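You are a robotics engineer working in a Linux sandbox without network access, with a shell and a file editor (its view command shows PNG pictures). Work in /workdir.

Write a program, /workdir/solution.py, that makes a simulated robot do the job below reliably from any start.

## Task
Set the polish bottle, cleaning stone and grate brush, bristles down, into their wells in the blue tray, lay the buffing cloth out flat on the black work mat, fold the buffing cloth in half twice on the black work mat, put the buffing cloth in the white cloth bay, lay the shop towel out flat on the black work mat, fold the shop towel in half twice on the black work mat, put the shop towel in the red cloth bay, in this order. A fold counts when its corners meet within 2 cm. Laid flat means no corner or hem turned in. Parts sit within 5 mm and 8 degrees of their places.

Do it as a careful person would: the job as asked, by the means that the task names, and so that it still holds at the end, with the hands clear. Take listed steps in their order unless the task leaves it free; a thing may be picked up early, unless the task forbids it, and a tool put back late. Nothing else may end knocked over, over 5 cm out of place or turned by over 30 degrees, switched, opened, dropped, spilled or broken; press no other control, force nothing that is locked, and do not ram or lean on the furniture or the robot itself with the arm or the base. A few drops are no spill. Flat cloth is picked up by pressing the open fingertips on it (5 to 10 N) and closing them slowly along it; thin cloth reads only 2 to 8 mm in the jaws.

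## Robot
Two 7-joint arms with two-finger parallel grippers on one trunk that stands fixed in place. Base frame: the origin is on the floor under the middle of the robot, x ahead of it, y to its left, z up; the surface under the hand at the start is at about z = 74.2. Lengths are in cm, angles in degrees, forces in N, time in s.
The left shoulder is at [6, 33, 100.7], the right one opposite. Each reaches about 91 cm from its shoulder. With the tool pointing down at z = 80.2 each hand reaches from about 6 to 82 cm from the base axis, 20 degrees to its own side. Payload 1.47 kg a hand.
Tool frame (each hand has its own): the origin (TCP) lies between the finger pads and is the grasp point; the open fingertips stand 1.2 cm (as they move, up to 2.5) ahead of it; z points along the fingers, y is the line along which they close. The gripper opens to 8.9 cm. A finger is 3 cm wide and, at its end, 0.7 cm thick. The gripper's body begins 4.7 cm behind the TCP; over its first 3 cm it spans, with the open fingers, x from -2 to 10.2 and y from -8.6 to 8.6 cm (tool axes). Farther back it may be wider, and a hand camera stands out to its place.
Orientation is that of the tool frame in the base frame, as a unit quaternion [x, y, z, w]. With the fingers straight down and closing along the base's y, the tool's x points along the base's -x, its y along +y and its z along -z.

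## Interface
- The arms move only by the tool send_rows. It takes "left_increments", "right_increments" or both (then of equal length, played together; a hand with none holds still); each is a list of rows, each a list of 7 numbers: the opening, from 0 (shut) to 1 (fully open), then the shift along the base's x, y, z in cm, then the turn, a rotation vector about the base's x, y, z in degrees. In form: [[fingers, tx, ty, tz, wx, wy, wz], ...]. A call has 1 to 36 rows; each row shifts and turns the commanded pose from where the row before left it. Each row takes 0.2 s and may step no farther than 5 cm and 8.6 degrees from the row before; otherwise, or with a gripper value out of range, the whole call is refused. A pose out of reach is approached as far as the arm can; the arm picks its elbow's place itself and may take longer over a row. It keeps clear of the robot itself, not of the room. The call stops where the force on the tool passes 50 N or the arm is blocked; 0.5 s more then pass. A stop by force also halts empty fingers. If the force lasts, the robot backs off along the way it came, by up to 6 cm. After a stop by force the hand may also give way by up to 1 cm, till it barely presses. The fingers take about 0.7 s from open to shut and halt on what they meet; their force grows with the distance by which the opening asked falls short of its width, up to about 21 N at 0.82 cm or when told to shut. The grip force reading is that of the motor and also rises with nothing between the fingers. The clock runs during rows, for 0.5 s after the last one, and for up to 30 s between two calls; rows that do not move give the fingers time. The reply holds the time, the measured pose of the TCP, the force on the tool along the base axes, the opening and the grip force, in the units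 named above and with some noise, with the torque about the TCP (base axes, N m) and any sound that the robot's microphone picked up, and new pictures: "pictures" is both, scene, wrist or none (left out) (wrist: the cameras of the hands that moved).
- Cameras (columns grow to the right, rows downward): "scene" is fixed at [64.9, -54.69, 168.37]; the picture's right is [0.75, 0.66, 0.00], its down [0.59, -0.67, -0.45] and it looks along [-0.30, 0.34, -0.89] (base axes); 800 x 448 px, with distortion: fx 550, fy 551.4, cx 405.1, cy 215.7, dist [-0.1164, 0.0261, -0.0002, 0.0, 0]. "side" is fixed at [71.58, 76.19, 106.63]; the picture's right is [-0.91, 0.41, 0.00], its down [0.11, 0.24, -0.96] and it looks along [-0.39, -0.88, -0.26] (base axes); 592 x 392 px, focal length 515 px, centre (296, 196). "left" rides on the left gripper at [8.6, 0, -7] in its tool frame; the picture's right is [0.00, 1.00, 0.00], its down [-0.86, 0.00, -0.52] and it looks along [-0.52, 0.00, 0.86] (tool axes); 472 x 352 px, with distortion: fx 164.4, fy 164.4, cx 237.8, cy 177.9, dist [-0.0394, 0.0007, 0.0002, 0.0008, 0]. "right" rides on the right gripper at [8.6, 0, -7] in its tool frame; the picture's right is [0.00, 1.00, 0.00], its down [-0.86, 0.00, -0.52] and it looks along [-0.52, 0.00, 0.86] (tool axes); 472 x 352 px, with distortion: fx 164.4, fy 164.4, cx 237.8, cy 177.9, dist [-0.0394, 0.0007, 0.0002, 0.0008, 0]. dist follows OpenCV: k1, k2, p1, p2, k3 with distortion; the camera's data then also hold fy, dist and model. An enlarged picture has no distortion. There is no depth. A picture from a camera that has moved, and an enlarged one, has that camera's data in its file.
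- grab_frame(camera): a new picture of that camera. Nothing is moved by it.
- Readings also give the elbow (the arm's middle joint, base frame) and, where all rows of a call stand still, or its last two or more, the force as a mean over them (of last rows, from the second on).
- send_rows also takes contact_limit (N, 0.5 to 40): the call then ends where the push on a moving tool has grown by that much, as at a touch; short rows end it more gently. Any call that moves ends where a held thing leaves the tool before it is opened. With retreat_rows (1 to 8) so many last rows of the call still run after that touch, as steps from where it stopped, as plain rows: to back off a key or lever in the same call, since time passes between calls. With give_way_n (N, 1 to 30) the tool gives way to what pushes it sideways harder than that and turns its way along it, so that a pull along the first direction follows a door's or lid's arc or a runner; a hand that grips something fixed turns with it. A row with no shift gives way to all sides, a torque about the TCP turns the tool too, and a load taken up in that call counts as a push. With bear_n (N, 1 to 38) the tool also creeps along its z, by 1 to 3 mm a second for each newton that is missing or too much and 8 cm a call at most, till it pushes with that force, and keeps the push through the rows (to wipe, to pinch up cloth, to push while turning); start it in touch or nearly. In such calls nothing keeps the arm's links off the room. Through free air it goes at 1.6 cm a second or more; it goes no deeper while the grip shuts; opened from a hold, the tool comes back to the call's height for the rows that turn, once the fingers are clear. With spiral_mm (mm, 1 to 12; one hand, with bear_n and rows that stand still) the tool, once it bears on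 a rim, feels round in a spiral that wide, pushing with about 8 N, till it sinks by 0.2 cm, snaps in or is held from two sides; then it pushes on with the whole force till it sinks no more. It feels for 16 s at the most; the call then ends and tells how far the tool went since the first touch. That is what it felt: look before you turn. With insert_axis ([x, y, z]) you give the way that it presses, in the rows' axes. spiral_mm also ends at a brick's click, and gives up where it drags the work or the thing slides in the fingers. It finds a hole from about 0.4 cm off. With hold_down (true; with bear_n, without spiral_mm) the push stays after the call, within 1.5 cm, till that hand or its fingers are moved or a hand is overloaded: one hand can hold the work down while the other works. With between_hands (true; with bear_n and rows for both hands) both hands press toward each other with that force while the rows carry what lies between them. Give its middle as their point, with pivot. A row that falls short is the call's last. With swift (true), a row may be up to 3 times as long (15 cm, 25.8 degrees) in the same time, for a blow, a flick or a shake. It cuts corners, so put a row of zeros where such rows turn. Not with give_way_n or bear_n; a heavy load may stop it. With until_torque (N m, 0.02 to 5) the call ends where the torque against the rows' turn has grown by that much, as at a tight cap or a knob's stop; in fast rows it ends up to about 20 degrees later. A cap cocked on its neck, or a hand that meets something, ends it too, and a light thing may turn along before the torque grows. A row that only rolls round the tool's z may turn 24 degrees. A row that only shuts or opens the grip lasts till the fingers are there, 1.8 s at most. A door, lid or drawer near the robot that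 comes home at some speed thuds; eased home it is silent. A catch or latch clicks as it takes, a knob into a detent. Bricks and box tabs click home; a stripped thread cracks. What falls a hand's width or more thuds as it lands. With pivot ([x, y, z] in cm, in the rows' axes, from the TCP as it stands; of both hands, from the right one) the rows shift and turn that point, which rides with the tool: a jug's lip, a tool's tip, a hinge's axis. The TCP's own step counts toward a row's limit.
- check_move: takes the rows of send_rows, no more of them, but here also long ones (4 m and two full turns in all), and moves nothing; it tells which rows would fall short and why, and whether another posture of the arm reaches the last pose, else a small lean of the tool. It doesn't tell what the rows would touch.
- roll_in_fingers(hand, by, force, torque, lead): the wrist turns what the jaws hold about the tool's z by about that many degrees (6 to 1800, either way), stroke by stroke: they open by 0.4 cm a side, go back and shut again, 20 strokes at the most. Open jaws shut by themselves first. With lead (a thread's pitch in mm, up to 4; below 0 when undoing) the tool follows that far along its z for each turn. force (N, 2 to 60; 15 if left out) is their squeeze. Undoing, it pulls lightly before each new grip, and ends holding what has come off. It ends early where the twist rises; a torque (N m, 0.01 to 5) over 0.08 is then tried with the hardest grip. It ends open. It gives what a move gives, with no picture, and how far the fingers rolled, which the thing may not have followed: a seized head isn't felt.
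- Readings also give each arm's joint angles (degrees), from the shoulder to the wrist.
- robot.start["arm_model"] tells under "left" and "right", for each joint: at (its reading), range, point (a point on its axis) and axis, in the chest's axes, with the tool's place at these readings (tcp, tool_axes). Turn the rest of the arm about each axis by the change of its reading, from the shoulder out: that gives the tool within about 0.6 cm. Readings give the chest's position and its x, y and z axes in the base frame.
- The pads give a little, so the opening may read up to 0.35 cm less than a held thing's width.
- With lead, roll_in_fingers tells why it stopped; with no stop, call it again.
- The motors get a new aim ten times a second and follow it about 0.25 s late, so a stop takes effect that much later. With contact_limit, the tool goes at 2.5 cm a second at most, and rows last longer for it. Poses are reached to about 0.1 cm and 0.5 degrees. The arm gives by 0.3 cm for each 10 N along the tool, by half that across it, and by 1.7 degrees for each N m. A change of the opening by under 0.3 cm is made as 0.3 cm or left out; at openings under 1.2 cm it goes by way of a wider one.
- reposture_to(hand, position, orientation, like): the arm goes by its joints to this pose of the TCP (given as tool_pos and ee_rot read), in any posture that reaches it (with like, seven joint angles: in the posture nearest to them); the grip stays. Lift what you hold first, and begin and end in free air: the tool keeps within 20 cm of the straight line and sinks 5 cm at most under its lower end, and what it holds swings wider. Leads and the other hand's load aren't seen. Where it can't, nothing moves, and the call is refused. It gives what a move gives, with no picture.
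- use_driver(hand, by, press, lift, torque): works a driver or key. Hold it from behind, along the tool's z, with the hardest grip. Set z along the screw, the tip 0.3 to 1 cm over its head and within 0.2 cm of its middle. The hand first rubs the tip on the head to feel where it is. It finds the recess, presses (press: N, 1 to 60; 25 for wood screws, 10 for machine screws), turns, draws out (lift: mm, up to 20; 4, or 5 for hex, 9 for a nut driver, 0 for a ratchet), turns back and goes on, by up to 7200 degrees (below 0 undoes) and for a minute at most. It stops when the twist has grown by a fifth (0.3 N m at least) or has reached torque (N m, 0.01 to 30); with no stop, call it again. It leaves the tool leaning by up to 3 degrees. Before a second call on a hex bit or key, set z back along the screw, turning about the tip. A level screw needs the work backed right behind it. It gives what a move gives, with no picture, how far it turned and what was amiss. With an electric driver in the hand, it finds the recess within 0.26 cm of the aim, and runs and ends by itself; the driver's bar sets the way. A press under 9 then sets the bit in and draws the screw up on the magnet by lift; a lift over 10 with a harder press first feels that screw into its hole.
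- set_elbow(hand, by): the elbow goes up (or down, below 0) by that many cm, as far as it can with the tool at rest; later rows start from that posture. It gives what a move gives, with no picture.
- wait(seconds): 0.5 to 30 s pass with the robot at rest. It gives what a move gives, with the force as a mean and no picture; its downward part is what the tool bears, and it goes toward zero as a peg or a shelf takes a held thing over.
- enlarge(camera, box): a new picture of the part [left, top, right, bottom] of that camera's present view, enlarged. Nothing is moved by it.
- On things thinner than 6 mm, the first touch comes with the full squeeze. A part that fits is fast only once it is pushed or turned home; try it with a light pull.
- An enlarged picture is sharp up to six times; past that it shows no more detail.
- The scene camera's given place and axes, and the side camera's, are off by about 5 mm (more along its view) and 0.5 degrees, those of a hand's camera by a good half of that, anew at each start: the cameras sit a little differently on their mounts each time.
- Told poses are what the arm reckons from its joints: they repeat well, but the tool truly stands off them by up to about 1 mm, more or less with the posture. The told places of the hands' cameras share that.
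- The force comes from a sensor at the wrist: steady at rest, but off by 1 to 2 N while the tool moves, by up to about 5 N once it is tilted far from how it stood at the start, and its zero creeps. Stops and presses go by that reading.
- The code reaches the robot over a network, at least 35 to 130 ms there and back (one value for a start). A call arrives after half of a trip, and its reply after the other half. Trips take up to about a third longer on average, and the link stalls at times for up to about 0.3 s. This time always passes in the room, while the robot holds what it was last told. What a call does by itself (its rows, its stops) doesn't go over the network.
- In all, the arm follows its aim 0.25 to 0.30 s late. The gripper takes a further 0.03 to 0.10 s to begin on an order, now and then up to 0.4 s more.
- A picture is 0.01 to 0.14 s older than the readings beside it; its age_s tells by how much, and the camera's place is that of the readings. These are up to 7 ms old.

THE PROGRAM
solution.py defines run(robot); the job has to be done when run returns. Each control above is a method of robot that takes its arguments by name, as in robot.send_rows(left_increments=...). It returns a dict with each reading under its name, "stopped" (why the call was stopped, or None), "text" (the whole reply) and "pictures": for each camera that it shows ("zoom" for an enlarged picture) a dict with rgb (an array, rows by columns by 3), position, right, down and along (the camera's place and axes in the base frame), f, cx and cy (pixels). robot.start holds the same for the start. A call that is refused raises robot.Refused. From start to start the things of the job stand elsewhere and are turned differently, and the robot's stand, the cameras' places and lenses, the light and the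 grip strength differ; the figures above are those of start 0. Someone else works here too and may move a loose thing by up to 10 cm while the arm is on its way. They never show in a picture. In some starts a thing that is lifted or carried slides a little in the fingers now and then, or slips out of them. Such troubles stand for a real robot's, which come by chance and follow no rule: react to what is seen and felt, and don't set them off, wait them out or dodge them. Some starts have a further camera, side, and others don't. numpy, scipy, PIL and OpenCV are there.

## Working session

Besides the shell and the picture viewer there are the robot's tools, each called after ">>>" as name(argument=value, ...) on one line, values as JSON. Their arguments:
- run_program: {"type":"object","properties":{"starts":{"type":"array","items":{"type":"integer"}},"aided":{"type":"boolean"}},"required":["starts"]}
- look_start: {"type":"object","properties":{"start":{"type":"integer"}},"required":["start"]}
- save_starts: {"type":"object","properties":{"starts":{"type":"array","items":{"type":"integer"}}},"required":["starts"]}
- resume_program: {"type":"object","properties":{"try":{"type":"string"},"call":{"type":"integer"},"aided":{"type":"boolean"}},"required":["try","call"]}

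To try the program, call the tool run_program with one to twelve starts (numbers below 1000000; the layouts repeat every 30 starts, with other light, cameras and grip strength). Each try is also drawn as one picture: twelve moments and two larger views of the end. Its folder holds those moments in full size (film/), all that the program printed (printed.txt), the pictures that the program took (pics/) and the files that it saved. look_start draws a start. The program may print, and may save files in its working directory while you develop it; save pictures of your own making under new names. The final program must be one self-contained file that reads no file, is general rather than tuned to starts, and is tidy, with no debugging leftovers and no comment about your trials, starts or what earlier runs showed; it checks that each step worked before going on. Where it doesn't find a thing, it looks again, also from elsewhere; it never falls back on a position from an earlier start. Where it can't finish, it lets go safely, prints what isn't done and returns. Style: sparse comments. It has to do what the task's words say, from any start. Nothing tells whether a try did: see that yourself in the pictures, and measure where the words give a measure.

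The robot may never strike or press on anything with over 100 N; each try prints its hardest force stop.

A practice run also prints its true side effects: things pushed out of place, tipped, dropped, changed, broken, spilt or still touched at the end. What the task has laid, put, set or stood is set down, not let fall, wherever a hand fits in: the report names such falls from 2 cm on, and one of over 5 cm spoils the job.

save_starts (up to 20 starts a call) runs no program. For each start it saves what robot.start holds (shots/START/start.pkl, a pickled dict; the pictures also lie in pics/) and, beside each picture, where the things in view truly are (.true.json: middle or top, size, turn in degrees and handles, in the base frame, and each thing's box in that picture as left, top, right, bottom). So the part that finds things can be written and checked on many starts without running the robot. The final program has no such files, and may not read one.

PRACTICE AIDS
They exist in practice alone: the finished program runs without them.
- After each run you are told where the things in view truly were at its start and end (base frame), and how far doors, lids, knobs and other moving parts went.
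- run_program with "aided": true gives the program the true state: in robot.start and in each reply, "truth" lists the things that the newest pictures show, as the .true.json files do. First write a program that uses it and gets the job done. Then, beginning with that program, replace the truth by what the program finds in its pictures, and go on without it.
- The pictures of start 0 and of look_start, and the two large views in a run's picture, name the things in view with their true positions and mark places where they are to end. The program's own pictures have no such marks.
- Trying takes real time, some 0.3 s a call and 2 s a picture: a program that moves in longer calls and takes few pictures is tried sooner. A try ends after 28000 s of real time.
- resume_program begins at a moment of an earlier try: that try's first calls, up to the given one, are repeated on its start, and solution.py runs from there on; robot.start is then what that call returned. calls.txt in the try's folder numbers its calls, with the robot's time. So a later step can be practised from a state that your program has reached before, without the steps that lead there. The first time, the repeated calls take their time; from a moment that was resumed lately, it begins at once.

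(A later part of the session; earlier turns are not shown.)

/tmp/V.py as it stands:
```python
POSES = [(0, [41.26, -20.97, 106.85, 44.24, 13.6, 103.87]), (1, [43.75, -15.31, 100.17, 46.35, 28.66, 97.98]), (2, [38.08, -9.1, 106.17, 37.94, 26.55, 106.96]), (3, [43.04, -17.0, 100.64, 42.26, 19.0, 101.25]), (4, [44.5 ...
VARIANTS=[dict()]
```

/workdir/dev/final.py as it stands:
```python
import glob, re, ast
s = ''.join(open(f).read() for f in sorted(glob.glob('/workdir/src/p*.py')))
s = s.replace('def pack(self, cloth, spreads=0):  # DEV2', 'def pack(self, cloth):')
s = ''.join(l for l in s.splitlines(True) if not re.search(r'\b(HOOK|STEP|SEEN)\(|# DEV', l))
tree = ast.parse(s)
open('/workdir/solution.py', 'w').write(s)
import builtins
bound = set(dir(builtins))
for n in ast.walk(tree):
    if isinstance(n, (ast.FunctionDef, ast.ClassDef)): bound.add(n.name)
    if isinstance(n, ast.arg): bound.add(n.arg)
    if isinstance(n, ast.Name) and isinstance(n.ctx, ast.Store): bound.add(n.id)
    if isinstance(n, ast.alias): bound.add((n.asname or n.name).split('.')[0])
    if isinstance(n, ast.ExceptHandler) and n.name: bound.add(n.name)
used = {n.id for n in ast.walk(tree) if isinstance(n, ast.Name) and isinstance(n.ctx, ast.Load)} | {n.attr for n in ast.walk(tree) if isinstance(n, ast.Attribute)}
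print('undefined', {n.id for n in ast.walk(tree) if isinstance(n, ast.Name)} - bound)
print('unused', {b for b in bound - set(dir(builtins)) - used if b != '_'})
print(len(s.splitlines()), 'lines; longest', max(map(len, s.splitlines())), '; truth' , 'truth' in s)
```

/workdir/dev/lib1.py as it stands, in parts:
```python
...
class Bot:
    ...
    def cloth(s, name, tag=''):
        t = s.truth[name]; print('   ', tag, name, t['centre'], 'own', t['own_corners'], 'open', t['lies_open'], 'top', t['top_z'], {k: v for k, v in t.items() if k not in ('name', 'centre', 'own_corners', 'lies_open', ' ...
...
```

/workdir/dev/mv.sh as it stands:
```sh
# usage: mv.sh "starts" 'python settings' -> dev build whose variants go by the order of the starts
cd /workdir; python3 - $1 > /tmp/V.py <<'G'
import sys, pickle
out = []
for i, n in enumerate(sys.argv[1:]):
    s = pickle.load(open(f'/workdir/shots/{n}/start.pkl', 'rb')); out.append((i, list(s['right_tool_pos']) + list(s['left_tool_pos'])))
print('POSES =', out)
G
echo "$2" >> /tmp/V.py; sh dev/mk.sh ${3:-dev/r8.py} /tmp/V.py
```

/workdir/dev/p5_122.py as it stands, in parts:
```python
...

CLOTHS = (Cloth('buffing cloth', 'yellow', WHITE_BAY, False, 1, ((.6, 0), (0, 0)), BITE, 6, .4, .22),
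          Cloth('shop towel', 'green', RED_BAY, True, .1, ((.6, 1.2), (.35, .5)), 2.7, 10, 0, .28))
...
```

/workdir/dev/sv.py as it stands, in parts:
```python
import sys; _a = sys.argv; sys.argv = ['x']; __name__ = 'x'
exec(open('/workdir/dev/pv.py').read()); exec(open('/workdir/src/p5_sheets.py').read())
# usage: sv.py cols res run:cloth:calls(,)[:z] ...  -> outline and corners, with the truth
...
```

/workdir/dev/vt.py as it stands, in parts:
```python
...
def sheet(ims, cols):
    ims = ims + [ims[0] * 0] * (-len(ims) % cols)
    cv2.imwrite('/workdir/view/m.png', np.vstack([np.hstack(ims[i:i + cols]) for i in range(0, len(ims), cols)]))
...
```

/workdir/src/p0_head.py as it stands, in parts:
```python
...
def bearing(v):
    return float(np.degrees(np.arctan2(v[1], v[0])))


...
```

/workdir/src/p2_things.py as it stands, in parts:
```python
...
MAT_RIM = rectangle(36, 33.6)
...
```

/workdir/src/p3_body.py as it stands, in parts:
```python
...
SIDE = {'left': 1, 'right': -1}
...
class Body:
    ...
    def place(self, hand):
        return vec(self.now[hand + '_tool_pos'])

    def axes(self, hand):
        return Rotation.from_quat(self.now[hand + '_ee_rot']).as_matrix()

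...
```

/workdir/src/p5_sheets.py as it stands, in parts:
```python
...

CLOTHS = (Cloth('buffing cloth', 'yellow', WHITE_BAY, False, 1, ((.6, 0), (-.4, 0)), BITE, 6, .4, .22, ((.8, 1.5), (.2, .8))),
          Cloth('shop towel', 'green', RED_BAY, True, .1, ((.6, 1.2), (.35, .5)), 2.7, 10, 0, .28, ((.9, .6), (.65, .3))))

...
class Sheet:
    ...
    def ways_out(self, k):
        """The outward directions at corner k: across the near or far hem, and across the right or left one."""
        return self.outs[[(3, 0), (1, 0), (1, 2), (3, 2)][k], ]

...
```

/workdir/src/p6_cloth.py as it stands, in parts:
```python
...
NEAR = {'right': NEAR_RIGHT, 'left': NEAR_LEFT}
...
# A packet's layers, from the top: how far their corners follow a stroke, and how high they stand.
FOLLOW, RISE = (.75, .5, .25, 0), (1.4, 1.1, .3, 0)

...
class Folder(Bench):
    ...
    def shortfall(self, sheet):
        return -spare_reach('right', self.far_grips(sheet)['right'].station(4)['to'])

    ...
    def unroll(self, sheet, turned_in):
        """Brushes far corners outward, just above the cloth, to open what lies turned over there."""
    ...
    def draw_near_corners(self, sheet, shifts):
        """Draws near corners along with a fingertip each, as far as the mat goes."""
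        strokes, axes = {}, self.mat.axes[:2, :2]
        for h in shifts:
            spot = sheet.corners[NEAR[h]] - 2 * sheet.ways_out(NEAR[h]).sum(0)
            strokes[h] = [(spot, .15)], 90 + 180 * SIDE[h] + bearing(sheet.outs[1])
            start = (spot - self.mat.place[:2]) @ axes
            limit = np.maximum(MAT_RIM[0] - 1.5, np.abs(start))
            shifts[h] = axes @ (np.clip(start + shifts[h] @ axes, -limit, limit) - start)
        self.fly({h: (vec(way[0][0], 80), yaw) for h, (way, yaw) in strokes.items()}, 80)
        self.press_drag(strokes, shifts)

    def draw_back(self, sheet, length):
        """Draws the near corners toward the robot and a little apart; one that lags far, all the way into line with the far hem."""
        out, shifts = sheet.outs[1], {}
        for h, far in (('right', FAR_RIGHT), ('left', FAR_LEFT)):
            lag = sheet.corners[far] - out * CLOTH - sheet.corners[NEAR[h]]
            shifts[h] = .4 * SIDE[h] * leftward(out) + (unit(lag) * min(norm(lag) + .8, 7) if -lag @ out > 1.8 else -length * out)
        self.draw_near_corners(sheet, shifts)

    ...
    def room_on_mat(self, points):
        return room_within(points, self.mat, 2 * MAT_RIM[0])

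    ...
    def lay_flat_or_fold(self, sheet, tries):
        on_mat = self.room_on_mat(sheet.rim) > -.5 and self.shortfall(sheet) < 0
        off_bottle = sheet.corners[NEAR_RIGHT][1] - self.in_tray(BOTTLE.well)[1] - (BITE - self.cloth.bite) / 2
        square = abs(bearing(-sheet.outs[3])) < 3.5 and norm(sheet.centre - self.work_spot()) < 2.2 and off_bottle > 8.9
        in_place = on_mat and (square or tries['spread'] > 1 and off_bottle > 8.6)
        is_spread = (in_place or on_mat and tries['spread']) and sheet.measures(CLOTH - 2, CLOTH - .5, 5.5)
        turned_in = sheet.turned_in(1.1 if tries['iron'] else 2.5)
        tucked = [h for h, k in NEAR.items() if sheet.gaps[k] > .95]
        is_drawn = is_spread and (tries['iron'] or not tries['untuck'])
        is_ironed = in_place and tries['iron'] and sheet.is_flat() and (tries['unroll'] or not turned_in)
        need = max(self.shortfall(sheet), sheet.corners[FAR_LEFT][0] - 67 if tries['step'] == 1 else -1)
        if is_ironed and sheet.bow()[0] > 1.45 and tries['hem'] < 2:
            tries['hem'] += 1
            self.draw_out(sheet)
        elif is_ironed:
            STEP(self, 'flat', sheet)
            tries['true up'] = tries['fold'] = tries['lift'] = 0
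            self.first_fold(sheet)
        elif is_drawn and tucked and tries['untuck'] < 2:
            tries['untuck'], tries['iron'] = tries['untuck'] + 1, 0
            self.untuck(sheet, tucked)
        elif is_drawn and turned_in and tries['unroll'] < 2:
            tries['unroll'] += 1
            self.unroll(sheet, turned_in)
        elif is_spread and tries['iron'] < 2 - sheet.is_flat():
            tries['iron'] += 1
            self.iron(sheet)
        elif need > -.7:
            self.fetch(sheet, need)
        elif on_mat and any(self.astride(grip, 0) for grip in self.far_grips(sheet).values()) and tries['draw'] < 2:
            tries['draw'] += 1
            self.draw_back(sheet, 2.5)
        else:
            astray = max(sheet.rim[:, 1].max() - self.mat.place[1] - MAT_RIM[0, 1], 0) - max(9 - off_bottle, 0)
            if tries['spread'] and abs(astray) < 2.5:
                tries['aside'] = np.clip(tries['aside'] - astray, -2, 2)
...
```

```bash
cd /workdir; python3 - <<'E'
f = 'src/p6_cloth.py'; s = open(f).read()
def sub(a, b):
    global s
    assert s.count(a) == 1, a
    s = s.replace(a, b)
sub("FOLLOW, RISE = (.75, .5, .25, 0)", "FOLLOW, RISE = (.75, .3, .1, 0)")
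sub("""            spot = sheet.corners[NEAR[h]] - 2 * sheet.ways_out(NEAR[h]).sum(0)
            strokes[h] = [(spot, .15)], 90 + 180 * SIDE[h] + bearing(sheet.outs[1])
            start = (spot - self.mat.place[:2]) @ axes
            limit = np.maximum(MAT_RIM[0] - 1.5, np.abs(start))
            shifts[h] = axes @ (np.clip(start + shifts[h] @ axes, -limit, limit) - start)
""", """            start = (sheet.corners[NEAR[h]] - 2 * sheet.ways_out(NEAR[h]).sum(0) - self.mat.place[:2]) @ axes
            start = np.clip(start, -limit, limit)
            strokes[h] = [(self.mat.place[:2] + axes @ start, .15)], 90 + 180 * SIDE[h] + bearing(sheet.outs[1])
            shifts[h] = axes @ (np.clip(start + shifts[h] @ axes, -limit, limit) - start)
""")
sub("strokes, axes = {}, self.mat.axes[:2, :2]", "strokes, axes, limit = {}, self.mat.axes[:2, :2], MAT_RIM[0] - 1.5")
sub("""        on_mat = self.room_on_mat(sheet.rim) > -.5 and self.shortfall(sheet) < 0
""", """        on_mat, by_mat = (self.room_on_mat(sheet.rim) > -over and self.shortfall(sheet) < 0 for over in (.5, 2.5))
""")
sub("is_spread = (in_place or on_mat and tries['spread'])", "is_spread = (in_place or by_mat and tries['spread'])")
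sub("""            tries['unroll'] += 1
            self.unroll(sheet, turned_in)
""", """            tries['unroll'] += 1
            if self.cloth.is_stiff or tries['unroll'] > 1 and tries['iron']:
                self.unroll(sheet, turned_in)
            else:
                self.draw_back(sheet, .5)  # a limp hem curls under rather than over
""")
open(f, 'w').write(s)
f = 'src/p5_sheets.py'; s = open(f).read()
sub("((.6, 0), (-.4, 0))", "((.6, 0), (0, 0))")
sub("(.35, .5)", "(.25, .5)")
open(f, 'w').write(s)
E
sh dev/mv.sh "0 1" "VARIANTS=[dict()]"; timeout 500 python3 dev/mock.py 2>&1 | tail -2;  grep -n "PRINT\|stopped\| 4[0-9] N\| 5[0-9] N" runs/123_start0/log.txt runs/123_start6/log.txt | cut -c1-200 | head; grep -B14 -A3 "PRINT polish" runs/123_start0/log.txt | cut -c1-230 | head -60
```

```text
take ('right', array([ 47.5, -14.4,  78.4]), -242.0, np.float64(3.1))
calls [570]
runs/123_start0/log.txt:120:PRINT polish bottle: the part did not sink into its well
runs/123_start0/log.txt:228:PRINT polish bottle: the part did not sink into its well
runs/123_start0/log.txt:950:PRINT shop towel: a layer has stayed on the mat
runs/123_start6/log.txt:170:PRINT cleaning stone: the part did not sink into its well
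   #42 t81.6 send  r [ 27.65 -32.33  84.35] F[0.8, -1.2, -1.1] op 3.68 gf 19.7 ey -33 j7 2 J[1, -46, 1, 175, 0] 
   #43 t83.3 send {'contact_limit': 3} r [ 27.62 -32.39  83.35] F[0.9, -1.1, 0.4] op 3.68 gf 20.2 ey -33 j7 2 J[1, -44, 1, 176, 0] 6 (right hand): the force on the tool changed by as much as 
   #44 t84.6 send  r [ 27.66 -32.19  84.39] F[0.3, -3.8, -0.4] op 3.68 gf 20.1 ey -33 j7 2 J[2, -46, 1, 176, 1] 
   #45 t85.9 send {'contact_limit': 3} r [ 27.68 -32.2   83.94] F[1.3, -2.2, -2.1] op 3.68 gf 19.5 ey -33 j7 2 J[2, -45, 1, 176, 1] 4 (right hand): the force on the tool changed by as much as 
   #46 t87.1 send  r [ 27.69 -32.69  84.42] F[1.0, 0.8, -1.3] op 3.68 gf 20.6 ey -33 j7 1 J[1, -45, 0, 175, 0] 
   #47 t88.6 send {'contact_limit': 3} r [ 27.7  -32.68  83.76] F[0.3, 0.6, -1.1] op 3.68 gf 20.4 ey -33 j7 1 J[1, -44, 0, 176, 0] 4 (right hand): the force on the tool changed by as much as 
free_spot (polish bottle)
 -> free_spot [52.   -1.22]
   #48 t93.8 send  r [51.97 -1.29 86.78] F[-0.2, 0.1, -1.0] op 3.68 gf 19.2 ey -27 j7 42 J[15, 24, 22, 104, -10] 
   #49 t96.2 send {'contact_limit': 3} r [51.96 -1.36 83.13] F[0.8, -0.2, -0.1] op 3.68 gf 19.4 ey -26 j7 43 J[16, 27, 21, 106, -12] 2 (right hand): the force on the tool changed by as much as 
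   #50 t97.2 send {'contact_limit': 4} r [51.94 -1.34 83.13] F[0.3, -0.4, 0.5] op 3.68 gf 19.6 ey -26 j7 43 J[16, 27, 20, 106, -12] 1 (right hand): the force on the tool changed by as much as 
   #51 t98.3 send {'contact_limit': 6} r [51.95 -1.33 83.14] F[0.7, -0.8, 0.6] op 3.68 gf 19.9 ey -26 j7 43 J[16, 27, 20, 106, -12] 1 (right hand): the force on the tool changed by as much as 
   #52 t99.9 send  r [51.92 -1.28 83.15] F[0.3, -0.2, -0.1] op 4.93 gf 0.0 ey -26 j7 43 J[16, 27, 20, 106, -12] 
   #53 t100.9 send  r [51.95 -1.31 88.15] F[-0.3, -0.3, 0.1] op 4.93 gf 0.0 ey -27 j7 41 J[16, 23, 22, 103, -10] 
PRINT polish bottle: the part did not sink into its well
back_off ()
   #54 t102.7 send  r [51.91 -1.31 95.99] F[-0.1, -0.4, 0.1] op 8.9 gf 0.0 ey -27 j7 40 J[16, 18, 22, 96, -7] 
refit_tray (polish bottle)
--
   #73 t135.4 send {'contact_limit': 6} r [51.82 -1.28 81.79] F[0.0, 0.0, 0.5] op 6.05 gf 0.1 ey -27 j7 46 J[12, 29, 25, 106, -16] 
   #74 t137.9 send  r [51.9  -1.26 81.8 ] F[-0.1, -0.2, 0.7] op 3.68 gf 20.4 ey -27 j7 46 J[12, 30, 25, 106, -16] 
   #75 t138.9 send  r [51.88 -1.29 84.31] F[-0.5, -0.3, -0.6] op 3.68 gf 20.5 ey -27 j7 45 J[12, 27, 26, 105, -15] 
   #76 t146.7 send  r [ 27.76 -31.44  86.56] F[-0.2, -0.2, -0.3] op 3.78 gf 21.2 ey -32 j7 -1 J[-2, -49, 7, 173, 7] 
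   #77 t147.9 send  r [ 27.74 -32.55  86.55] F[-0.3, -0.7, -1.0] op 3.78 gf 20.3 ey -31 j7 -3 J[-4, -49, 6, 173, 5] 
   #78 t149.0 send {'contact_limit': 3} r [ 27.81 -32.56  86.3 ] F[-0.4, -0.2, 0.9] op 3.78 gf 21.0 ey -31 j7 -3 J[-4, -48, 6, 173, 5] 3 (right hand): the force on the tool changed by as much as 
free_spot (polish bottle)
 -> free_spot [52.   -1.22]
   #79 t154.0 send  r [51.88 -1.17 86.69] F[-0.4, -0.4, -0.7] op 3.78 gf 21.2 ey -28 j7 45 J[10, 26, 29, 104, -15] 
   #80 t156.0 send {'contact_limit': 3} r [51.98 -1.22 84.38] F[0.4, 0.0, 0.4] op 3.78 gf 20.9 ey -28 j7 45 J[10, 27, 28, 105, -16] 2 (right hand): the force on the tool changed by as much as 
   #81 t157.0 send {'contact_limit': 4} r [51.95 -1.2  84.31] F[-0.2, -0.3, -0.8] op 3.71 gf 20.6 ey -27 j7 45 J[10, 28, 28, 105, -16] 1 (right hand): the force on the tool changed by as much as 
   #82 t158.2 send {'contact_limit': 6} r [51.99 -1.2  84.22] F[-0.3, 0.1, -0.3] op 3.68 gf 20.5 ey -27 j7 45 J[11, 28, 27, 105, -16] 1 (right hand): the force on the tool changed by as much as 
   #83 t159.8 send  r [51.91 -1.19 84.29] F[-0.2, 0.0, 0.4] op 4.8 gf 0.1 ey -27 j7 46 J[11, 27, 27, 105, -16] 
   #84 t160.8 send  r [51.87 -1.21 89.26] F[-0.3, -0.1, 0.8] op 4.8 gf 0.0 ey -28 j7 44 J[10, 23, 28, 102, -13] 
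PRINT polish bottle: the part did not sink into its well
back_off ()
   #85 t162.7 send  r [51.87 -1.15 95.99] F[-0.3, -0.1, 0.9] op 8.9 gf 0.0 ey -28 j7 42 J[10, 20, 29, 96, -10] 
refit_tray (polish bottle)
```

```bash
cd /workdir; grep -n "def insert" -A 48 src/p4_parts.py; grep -n "def stow" -A 42 src/p4_parts.py; grep -n "def set_down\|def feel\|def touch" -A 16 src/p4_parts.py; sed -n 78,108p runs/123_start0/log.txt | cut -c1-200; sed -n 228,262p runs/123_start0/log.txt | grep -v "^refit\|^ ->" | cut -c1-200
```

```text
232:    def insert(self, part, pose):
233-        hand, width, (place, yaw) = 'right', part.size[1], self.upright_grip(part, pose)
234-        self.take(hand, place, yaw, width)
235-        upright = dict(yaw=bearing(self.tray.axes[:, 0]) - 180, lean=(0, 0))
236-        off_centre = (place - self.place(hand)) @ self.axes(hand)[:, 0]
237-        well = self.in_tray(part.well - (off_centre, 0), part.grip_height + STRIP + 2.6)
238-        beside = self.in_tray(part.well + (0, 7 + part.size[0] / 5), well[2])
239-        is_clear = self.clearance(part, place, beside) > part.size[0] / 2 + 1.5 and self.tray_gap(place) > part.size[0] / 2
240-        high = part.grip_height + MAT + 4.9
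241-        self.go(hand, dict(z=high - 2.4 * is_clear), step=2)
242-        self.check_hold(hand, width)
243-        self.go(hand, dict(upright, to=beside, z=high - 2.4 * is_clear), dict(to=beside, rows=2), dict(to=well), dict(rows=2),
244-                step=1.2 if part is BOTTLE else 2.2)
245-        self.check_hold(hand, width)
246-        if not self.sink(hand, well, upright, part.grip_height):
247-            self.go(hand, dict(z=high + 2), dict(to=beside, z=high + 2), dict(to=vec(self.free_spot(part), high)), step=2.2)
248-            self.set_down(hand, part.grip_height + MAT)
249-            raise Trouble('the part did not sink into its well')
250-        self.let_go(hand)
251-
252-    def sink(self, hand, well, upright, grip_height):
253-        """Lowers the held part into its well, trying a little to each side where it meets the rim."""
254-        rim, home = grip_height + STRIP, grip_height + WELL_FLOOR
255-        if self.go(hand, dict(upright, to=well, z=rim + .5, rows=5), contact_limit=3):
256-            return False
257-        for nudge in NUDGES:
258-            spot = well + self.tray.axes @ vec(nudge, 0)
259-            self.go(hand, dict(z=rim + .4), dict(upright, to=spot, z=rim + .4, rows=2))
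260-            self.go(hand, dict(upright, to=spot, z=home - .8, rows=12), contact_limit=3)
261-            if self.place(hand)[2] < rim - .6:
262-                if self.place(hand)[2] > home + .25:
263-                    self.go(hand, dict(rows=5), bear_n=6)
264-                return True
265-        return False
266-
267-    def tray_gap(self, place):
268-        return (np.abs((place - self.tray.place) @ self.tray.axes)[:2] - TRAY_RIM[0]).max()
269-
270-    def is_seated(self, part):
271-        views = self.refit_tray(part)
272-        home = part.resting(self.in_tray(part.well)[:2], bearing(self.tray.axes[:, 0]), 'upright', WELL_FLOOR)
273-        fits = [fit(views, part.model, home, vec(1, 1, rise, 3, 3, 3), (.5, .3, .2, .15), floor=STRIP + .3) for rise in (1, .01)]
274-        pose, met = max(fits, key=lambda f: f[1])
275-        top = views[0].sample(views[0].project(pose.apply(layers((circle(.6), part.size[2] / 2))))[0][None])
276-        is_home = norm(pose.place - home.place) < (.95 if part is BOTTLE else .42) and pose.axes[2, 2] > .99
277-        return met > .6 and is_home and colour(part.tint, top).mean() > .5
278-
279-    def shift(self, hand, part, pose, lie, spin):
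280-        """Carries the part, as it lies, to a free spot and turns it there."""
337:    def stow(self, part, views):
338-        for attempt in range(12):
339-            try:
340-                hand, pose, lie = self.locate(part, views)
341-                self.loose[part] = pose
342-                if lie == 'upright' and norm((pose.place - self.in_tray(part.well))[:2]) < 1 and self.is_seated(part):
343-                    break
344-                for other in self.others(part) if attempt else ():
345-                    score, at, _ = self.candidates(other, [self.look(hand)])[0]
346-                    if score > .25:
347-                        self.loose[other] = at
348-                if lie == 'upright' and hand == 'right' and self.is_ready(part, pose):
349-                    self.insert(part, pose)
350-                    if self.is_seated(part):
351-                        break
352-                else:
353-                    self.rearrange(hand, part, pose, lie)
354-                    self.back_off()
355-            except Trouble as trouble:
356-                print(f'{part.name}: {trouble}')
357-                self.back_off()
358-                self.refit_tray(part)
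359-            views = [self.look('right')]
360-        else:
361-            raise Trouble(f'the {part.name} is not in its well')
362-        self.seated.append(part)
363-
184:    def set_down(self, hand, height):
185-        """Lowers what the hand holds till it rests, as it should at this height of the TCP, and lets go."""
186-        for limit in (3, 4, 6):
187-            self.go(hand, dict(z=height - 1.2), contact_limit=limit, may_empty=True)
188-            if self.place(hand)[2] < height + 1 or self.opening(hand) < 1.5:
189-                break
190-        self.let_go(hand)
191-
192-    def let_go(self, hand):
193-        self.go(hand, dict(width=min(self.opening(hand) + 1.2, FULL_WIDTH), rows=2), dict(rows=2), may_empty=True)
194-        self.go(hand, dict(by=-5 * self.axes(hand)[:, 2]))
195-
196-    def others(self, part):
197-        return {other: pose for other, pose in self.loose.items() if other is not part and other not in self.seated}
198-
199-    def clearance(self, part, start, end):
200-        """How far the way from start to end keeps from the other loose parts."""
insert (polish bottle <[45.95 -0.53 80.15] -2>)
   #15 t34.2 send  r [46.02 -0.47 88.86] F[0.1, -0.2, 0.5] op 6.02 gf 0.1 ey -27 j7 44 J[18, 14, 22, 114, -7] 
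   #16 t37.6 send {'contact_limit': 6} r [45.9  -0.53 81.77] F[0.1, -0.1, 0.0] op 6.05 gf 0.0 ey -26 j7 48 J[17, 22, 23, 117, -12] 
   #17 t39.8 send  r [45.91 -0.55 81.79] F[0.5, -0.1, 0.2] op 3.71 gf 20.7 ey -26 j7 48 J[18, 22, 23, 117, -12] 
   #18 t40.8 send  r [45.81 -0.6  84.3 ] F[0.0, -0.6, -1.0] op 3.71 gf 21.1 ey -27 j7 46 J[17, 19, 24, 116, -10] 
   #19 t48.6 send  r [ 27.88 -32.53  86.5 ] F[-0.2, 0.3, -1.0] op 3.71 gf 20.9 ey -33 j7 2 J[1, -48, 1, 173, 0] 
   #20 t49.5 send  r [ 27.89 -32.52  86.51] F[-0.2, 0.3, -1.2] op 3.71 gf 20.3 ey -33 j7 2 J[1, -48, 1, 173, 0] 
   #21 t51.0 send {'contact_limit': 3} r [ 27.66 -32.41  84.47] F[0.0, 0.1, -0.6] op 3.71 gf 21.1 ey -33 j7 1 J[1, -46, 0, 175, 0] 
   #22 t52.2 send  r [ 27.76 -32.53  84.41] F[0.0, -0.1, -0.5] op 3.71 gf 20.5 ey -33 j7 1 J[1, -45, 0, 175, 0] 
   #23 t54.0 send {'contact_limit': 3} r [ 27.76 -32.53  83.38] F[-0.8, 0.1, 1.2] op 3.68 gf 19.8 ey -33 j7 1 J[1, -43, 0, 176, 0] 6 (right hand): the force on the tool changed by as much as 
   #24 t55.2 send  r [ 27.86 -32.52  84.35] F[0.1, -0.3, -1.1] op 3.68 gf 19.4 ey -33 j7 1 J[1, -45, 0, 175, 0] 
   #25 t56.9 send {'contact_limit': 3} r [ 27.85 -32.5   83.37] F[-0.3, 0.2, 0.8] op 3.68 gf 20.1 ey -33 j7 1 J[1, -43, 0, 176, 0] 6 (right hand): the force on the tool changed by as much as 
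   #26 t58.1 send  r [ 27.55 -32.5   84.41] F[0.4, 0.6, -0.8] op 3.68 gf 19.6 ey -33 j7 2 J[1, -46, 1, 175, 0] 
   #27 t59.8 send {'contact_limit': 3} r [ 27.59 -32.49  83.39] F[-0.4, -0.2, 0.7] op 3.68 gf 20.1 ey -33 j7 2 J[1, -44, 1, 176, 0] 6 (right hand): the force on the tool changed by as much as 
   #28 t61.0 send  r [ 27.63 -32.39  84.34] F[0.0, -0.2, -1.2] op 3.68 gf 19.7 ey -33 j7 1 J[1, -46, 0, 176, 0] 
   #29 t62.7 send {'contact_limit': 3} r [ 27.7  -32.36  83.37] F[-0.4, -0.7, 0.8] op 3.68 gf 20.1 ey -33 j7 2 J[1, -44, 0, 176, 1] 6 (right hand): the force on the tool changed by as much as 
   #30 t63.9 send  r [ 27.73 -32.63  84.38] F[-0.2, -0.2, -1.0] op 3.68 gf 19.7 ey -33 j7 1 J[1, -46, 0, 175, 0] 
   #31 t65.6 send {'contact_limit': 3} r [ 27.67 -32.66  83.38] F[0.0, 0.0, 0.2] op 3.68 gf 19.9 ey -33 j7 1 J[1, -44, 0, 176, 0] 6 (right hand): the force on the tool changed by as much as 
   #32 t66.8 send  r [ 28.02 -32.48  84.31] F[-0.6, -1.2, -1.2] op 3.68 gf 19.9 ey -33 j7 1 J[1, -43, 0, 174, 0] 
   #33 t68.6 send {'contact_limit': 3} r [ 28.05 -32.48  83.39] F[-0.7, -0.4, 0.5] op 3.68 gf 19.8 ey -33 j7 1 J[1, -42, 0, 175, 0] 6 (right hand): the force on the tool changed by as much as 
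   #34 t69.8 send  r [ 27.48 -32.49  84.38] F[1.7, -0.7, -0.9] op 3.68 gf 19.8 ey -33 j7 2 J[1, -47, 1, 176, 0] 
   #35 t71.5 send {'contact_limit': 3} r [ 27.4  -32.47  83.41] F[1.8, -1.1, -1.3] op 3.68 gf 19.8 ey -33 j7 2 J[1, -46, 1, 177, 0] 6 (right hand): the force on the tool changed by as much as 
   #36 t72.7 send  r [ 27.8  -32.32  84.36] F[-1.0, -0.7, -1.1] op 3.68 gf 19.9 ey -33 j7 1 J[1, -44, 0, 174, 1] 
   #37 t74.5 send {'contact_limit': 3} r [ 27.79 -32.36  83.38] F[-1.1, -1.1, 1.1] op 3.68 gf 19.4 ey -33 j7 1 J[1, -42, 0, 176, 1] 6 (right hand): the force on the tool changed by as much as 
   #38 t75.7 send  r [ 27.64 -32.61  84.3 ] F[0.2, -0.3, -1.3] op 3.68 gf 20.3 ey -33 j7 1 J[1, -46, 0, 176, 0] 
   #39 t77.4 send {'contact_limit': 3} r [ 27.64 -32.64  83.35] F[0.0, -0.3, 0.4] op 3.68 gf 19.6 ey -33 j7 1 J[1, -44, 0, 176, 0] 6 (right hand): the force on the tool changed by as much as 
   #40 t78.6 send  r [ 27.82 -32.63  84.36] F[-0.3, -0.1, -0.8] op 3.68 gf 20.0 ey -33 j7 1 J[1, -45, 0, 175, 0] 
   #41 t80.4 send {'contact_limit': 3} r [ 27.79 -32.62  83.38] F[-0.6, -0.6, 1.4] op 3.68 gf 19.8 ey -33 j7 1 J[1, -43, 0, 176, 0] 6 (right hand): the force on the tool changed by as much as 
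   #42 t81.6 send  r [ 27.65 -32.33  84.35] F[0.8, -1.2, -1.1] op 3.68 gf 19.7 ey -33 j7 2 J[1, -46, 1, 175, 0] 
   #43 t83.3 send {'contact_limit': 3} r [ 27.62 -32.39  83.35] F[0.9, -1.1, 0.4] op 3.68 gf 20.2 ey -33 j7 2 J[1, -44, 1, 176, 0] 6 (right hand): the force on the tool changed by as much as 
   #44 t84.6 send  r [ 27.66 -32.19  84.39] F[0.3, -3.8, -0.4] op 3.68 gf 20.1 ey -33 j7 2 J[2, -46, 1, 176, 1] 
PRINT polish bottle: the part did not sink into its well
back_off ()
   #85 t162.7 send  r [51.87 -1.15 95.99] F[-0.3, -0.1, 0.9] op 8.9 gf 0.0 ey -28 j7 42 J[10, 20, 29, 96, -10] 
   #86 t165.7 send  r [ 44.54 -36.24  95.99] F[0.2, -0.5, 0.3] op 8.9 gf 0.2 ey -32 j7 -96 J[-11, -15, 6, 134, 2] 
   #87 look right
      true [52.5, -1.0, 80.1] yaw 164.0 tilt 0
   #88 t168.8 send  r [ 44.56 -31.1   93.93] F[-0.4, -0.2, -0.1] op 8.9 gf 0.1 ey -30 j7 -2 J[-20, -15, 22, 136, 7] 
   #89 look right
      true [52.5, -1.0, 80.1] yaw 164.0 tilt 0
   #90 look right
      true [52.5, -1.0, 80.1] yaw 164.0 tilt 0
locate (polish bottle ())
candidates (polish bottle ())
approach (polish bottle <[ 37.4  -31.96  80.15] -10> upright)
   #91 t171.7 send  r [ 37.4  -31.92  92.08] F[-0.4, -0.1, 0.6] op 8.9 gf 0.1 ey -28 j7 -7 J[-18, -30, 19, 151, 11] 
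   #92 look right
      true [52.5, -1.0, 80.1] yaw 164.0 tilt 0
   #93 t172.8 send  r [ 37.36 -31.93  98.05] F[-1.3, -0.3, 0.4] op 8.9 gf 0.1 ey -28 j7 -8 J[-19, -33, 18, 143, 10] 
   #94 look right
      true [52.5, -1.0, 80.1] yaw 164.0 tilt 0
candidates (polish bottle ())
```

```bash
cd /workdir; python3 dev/final.py; wc solution.py; grep -n "truth\|HOOK\|DEV\|STEP\|SEEN" solution.py | head
```

```text
undefined set()
unused {'run'}
1689 lines; longest 170 ; truth False
 1689 11223 91444 solution.py
```

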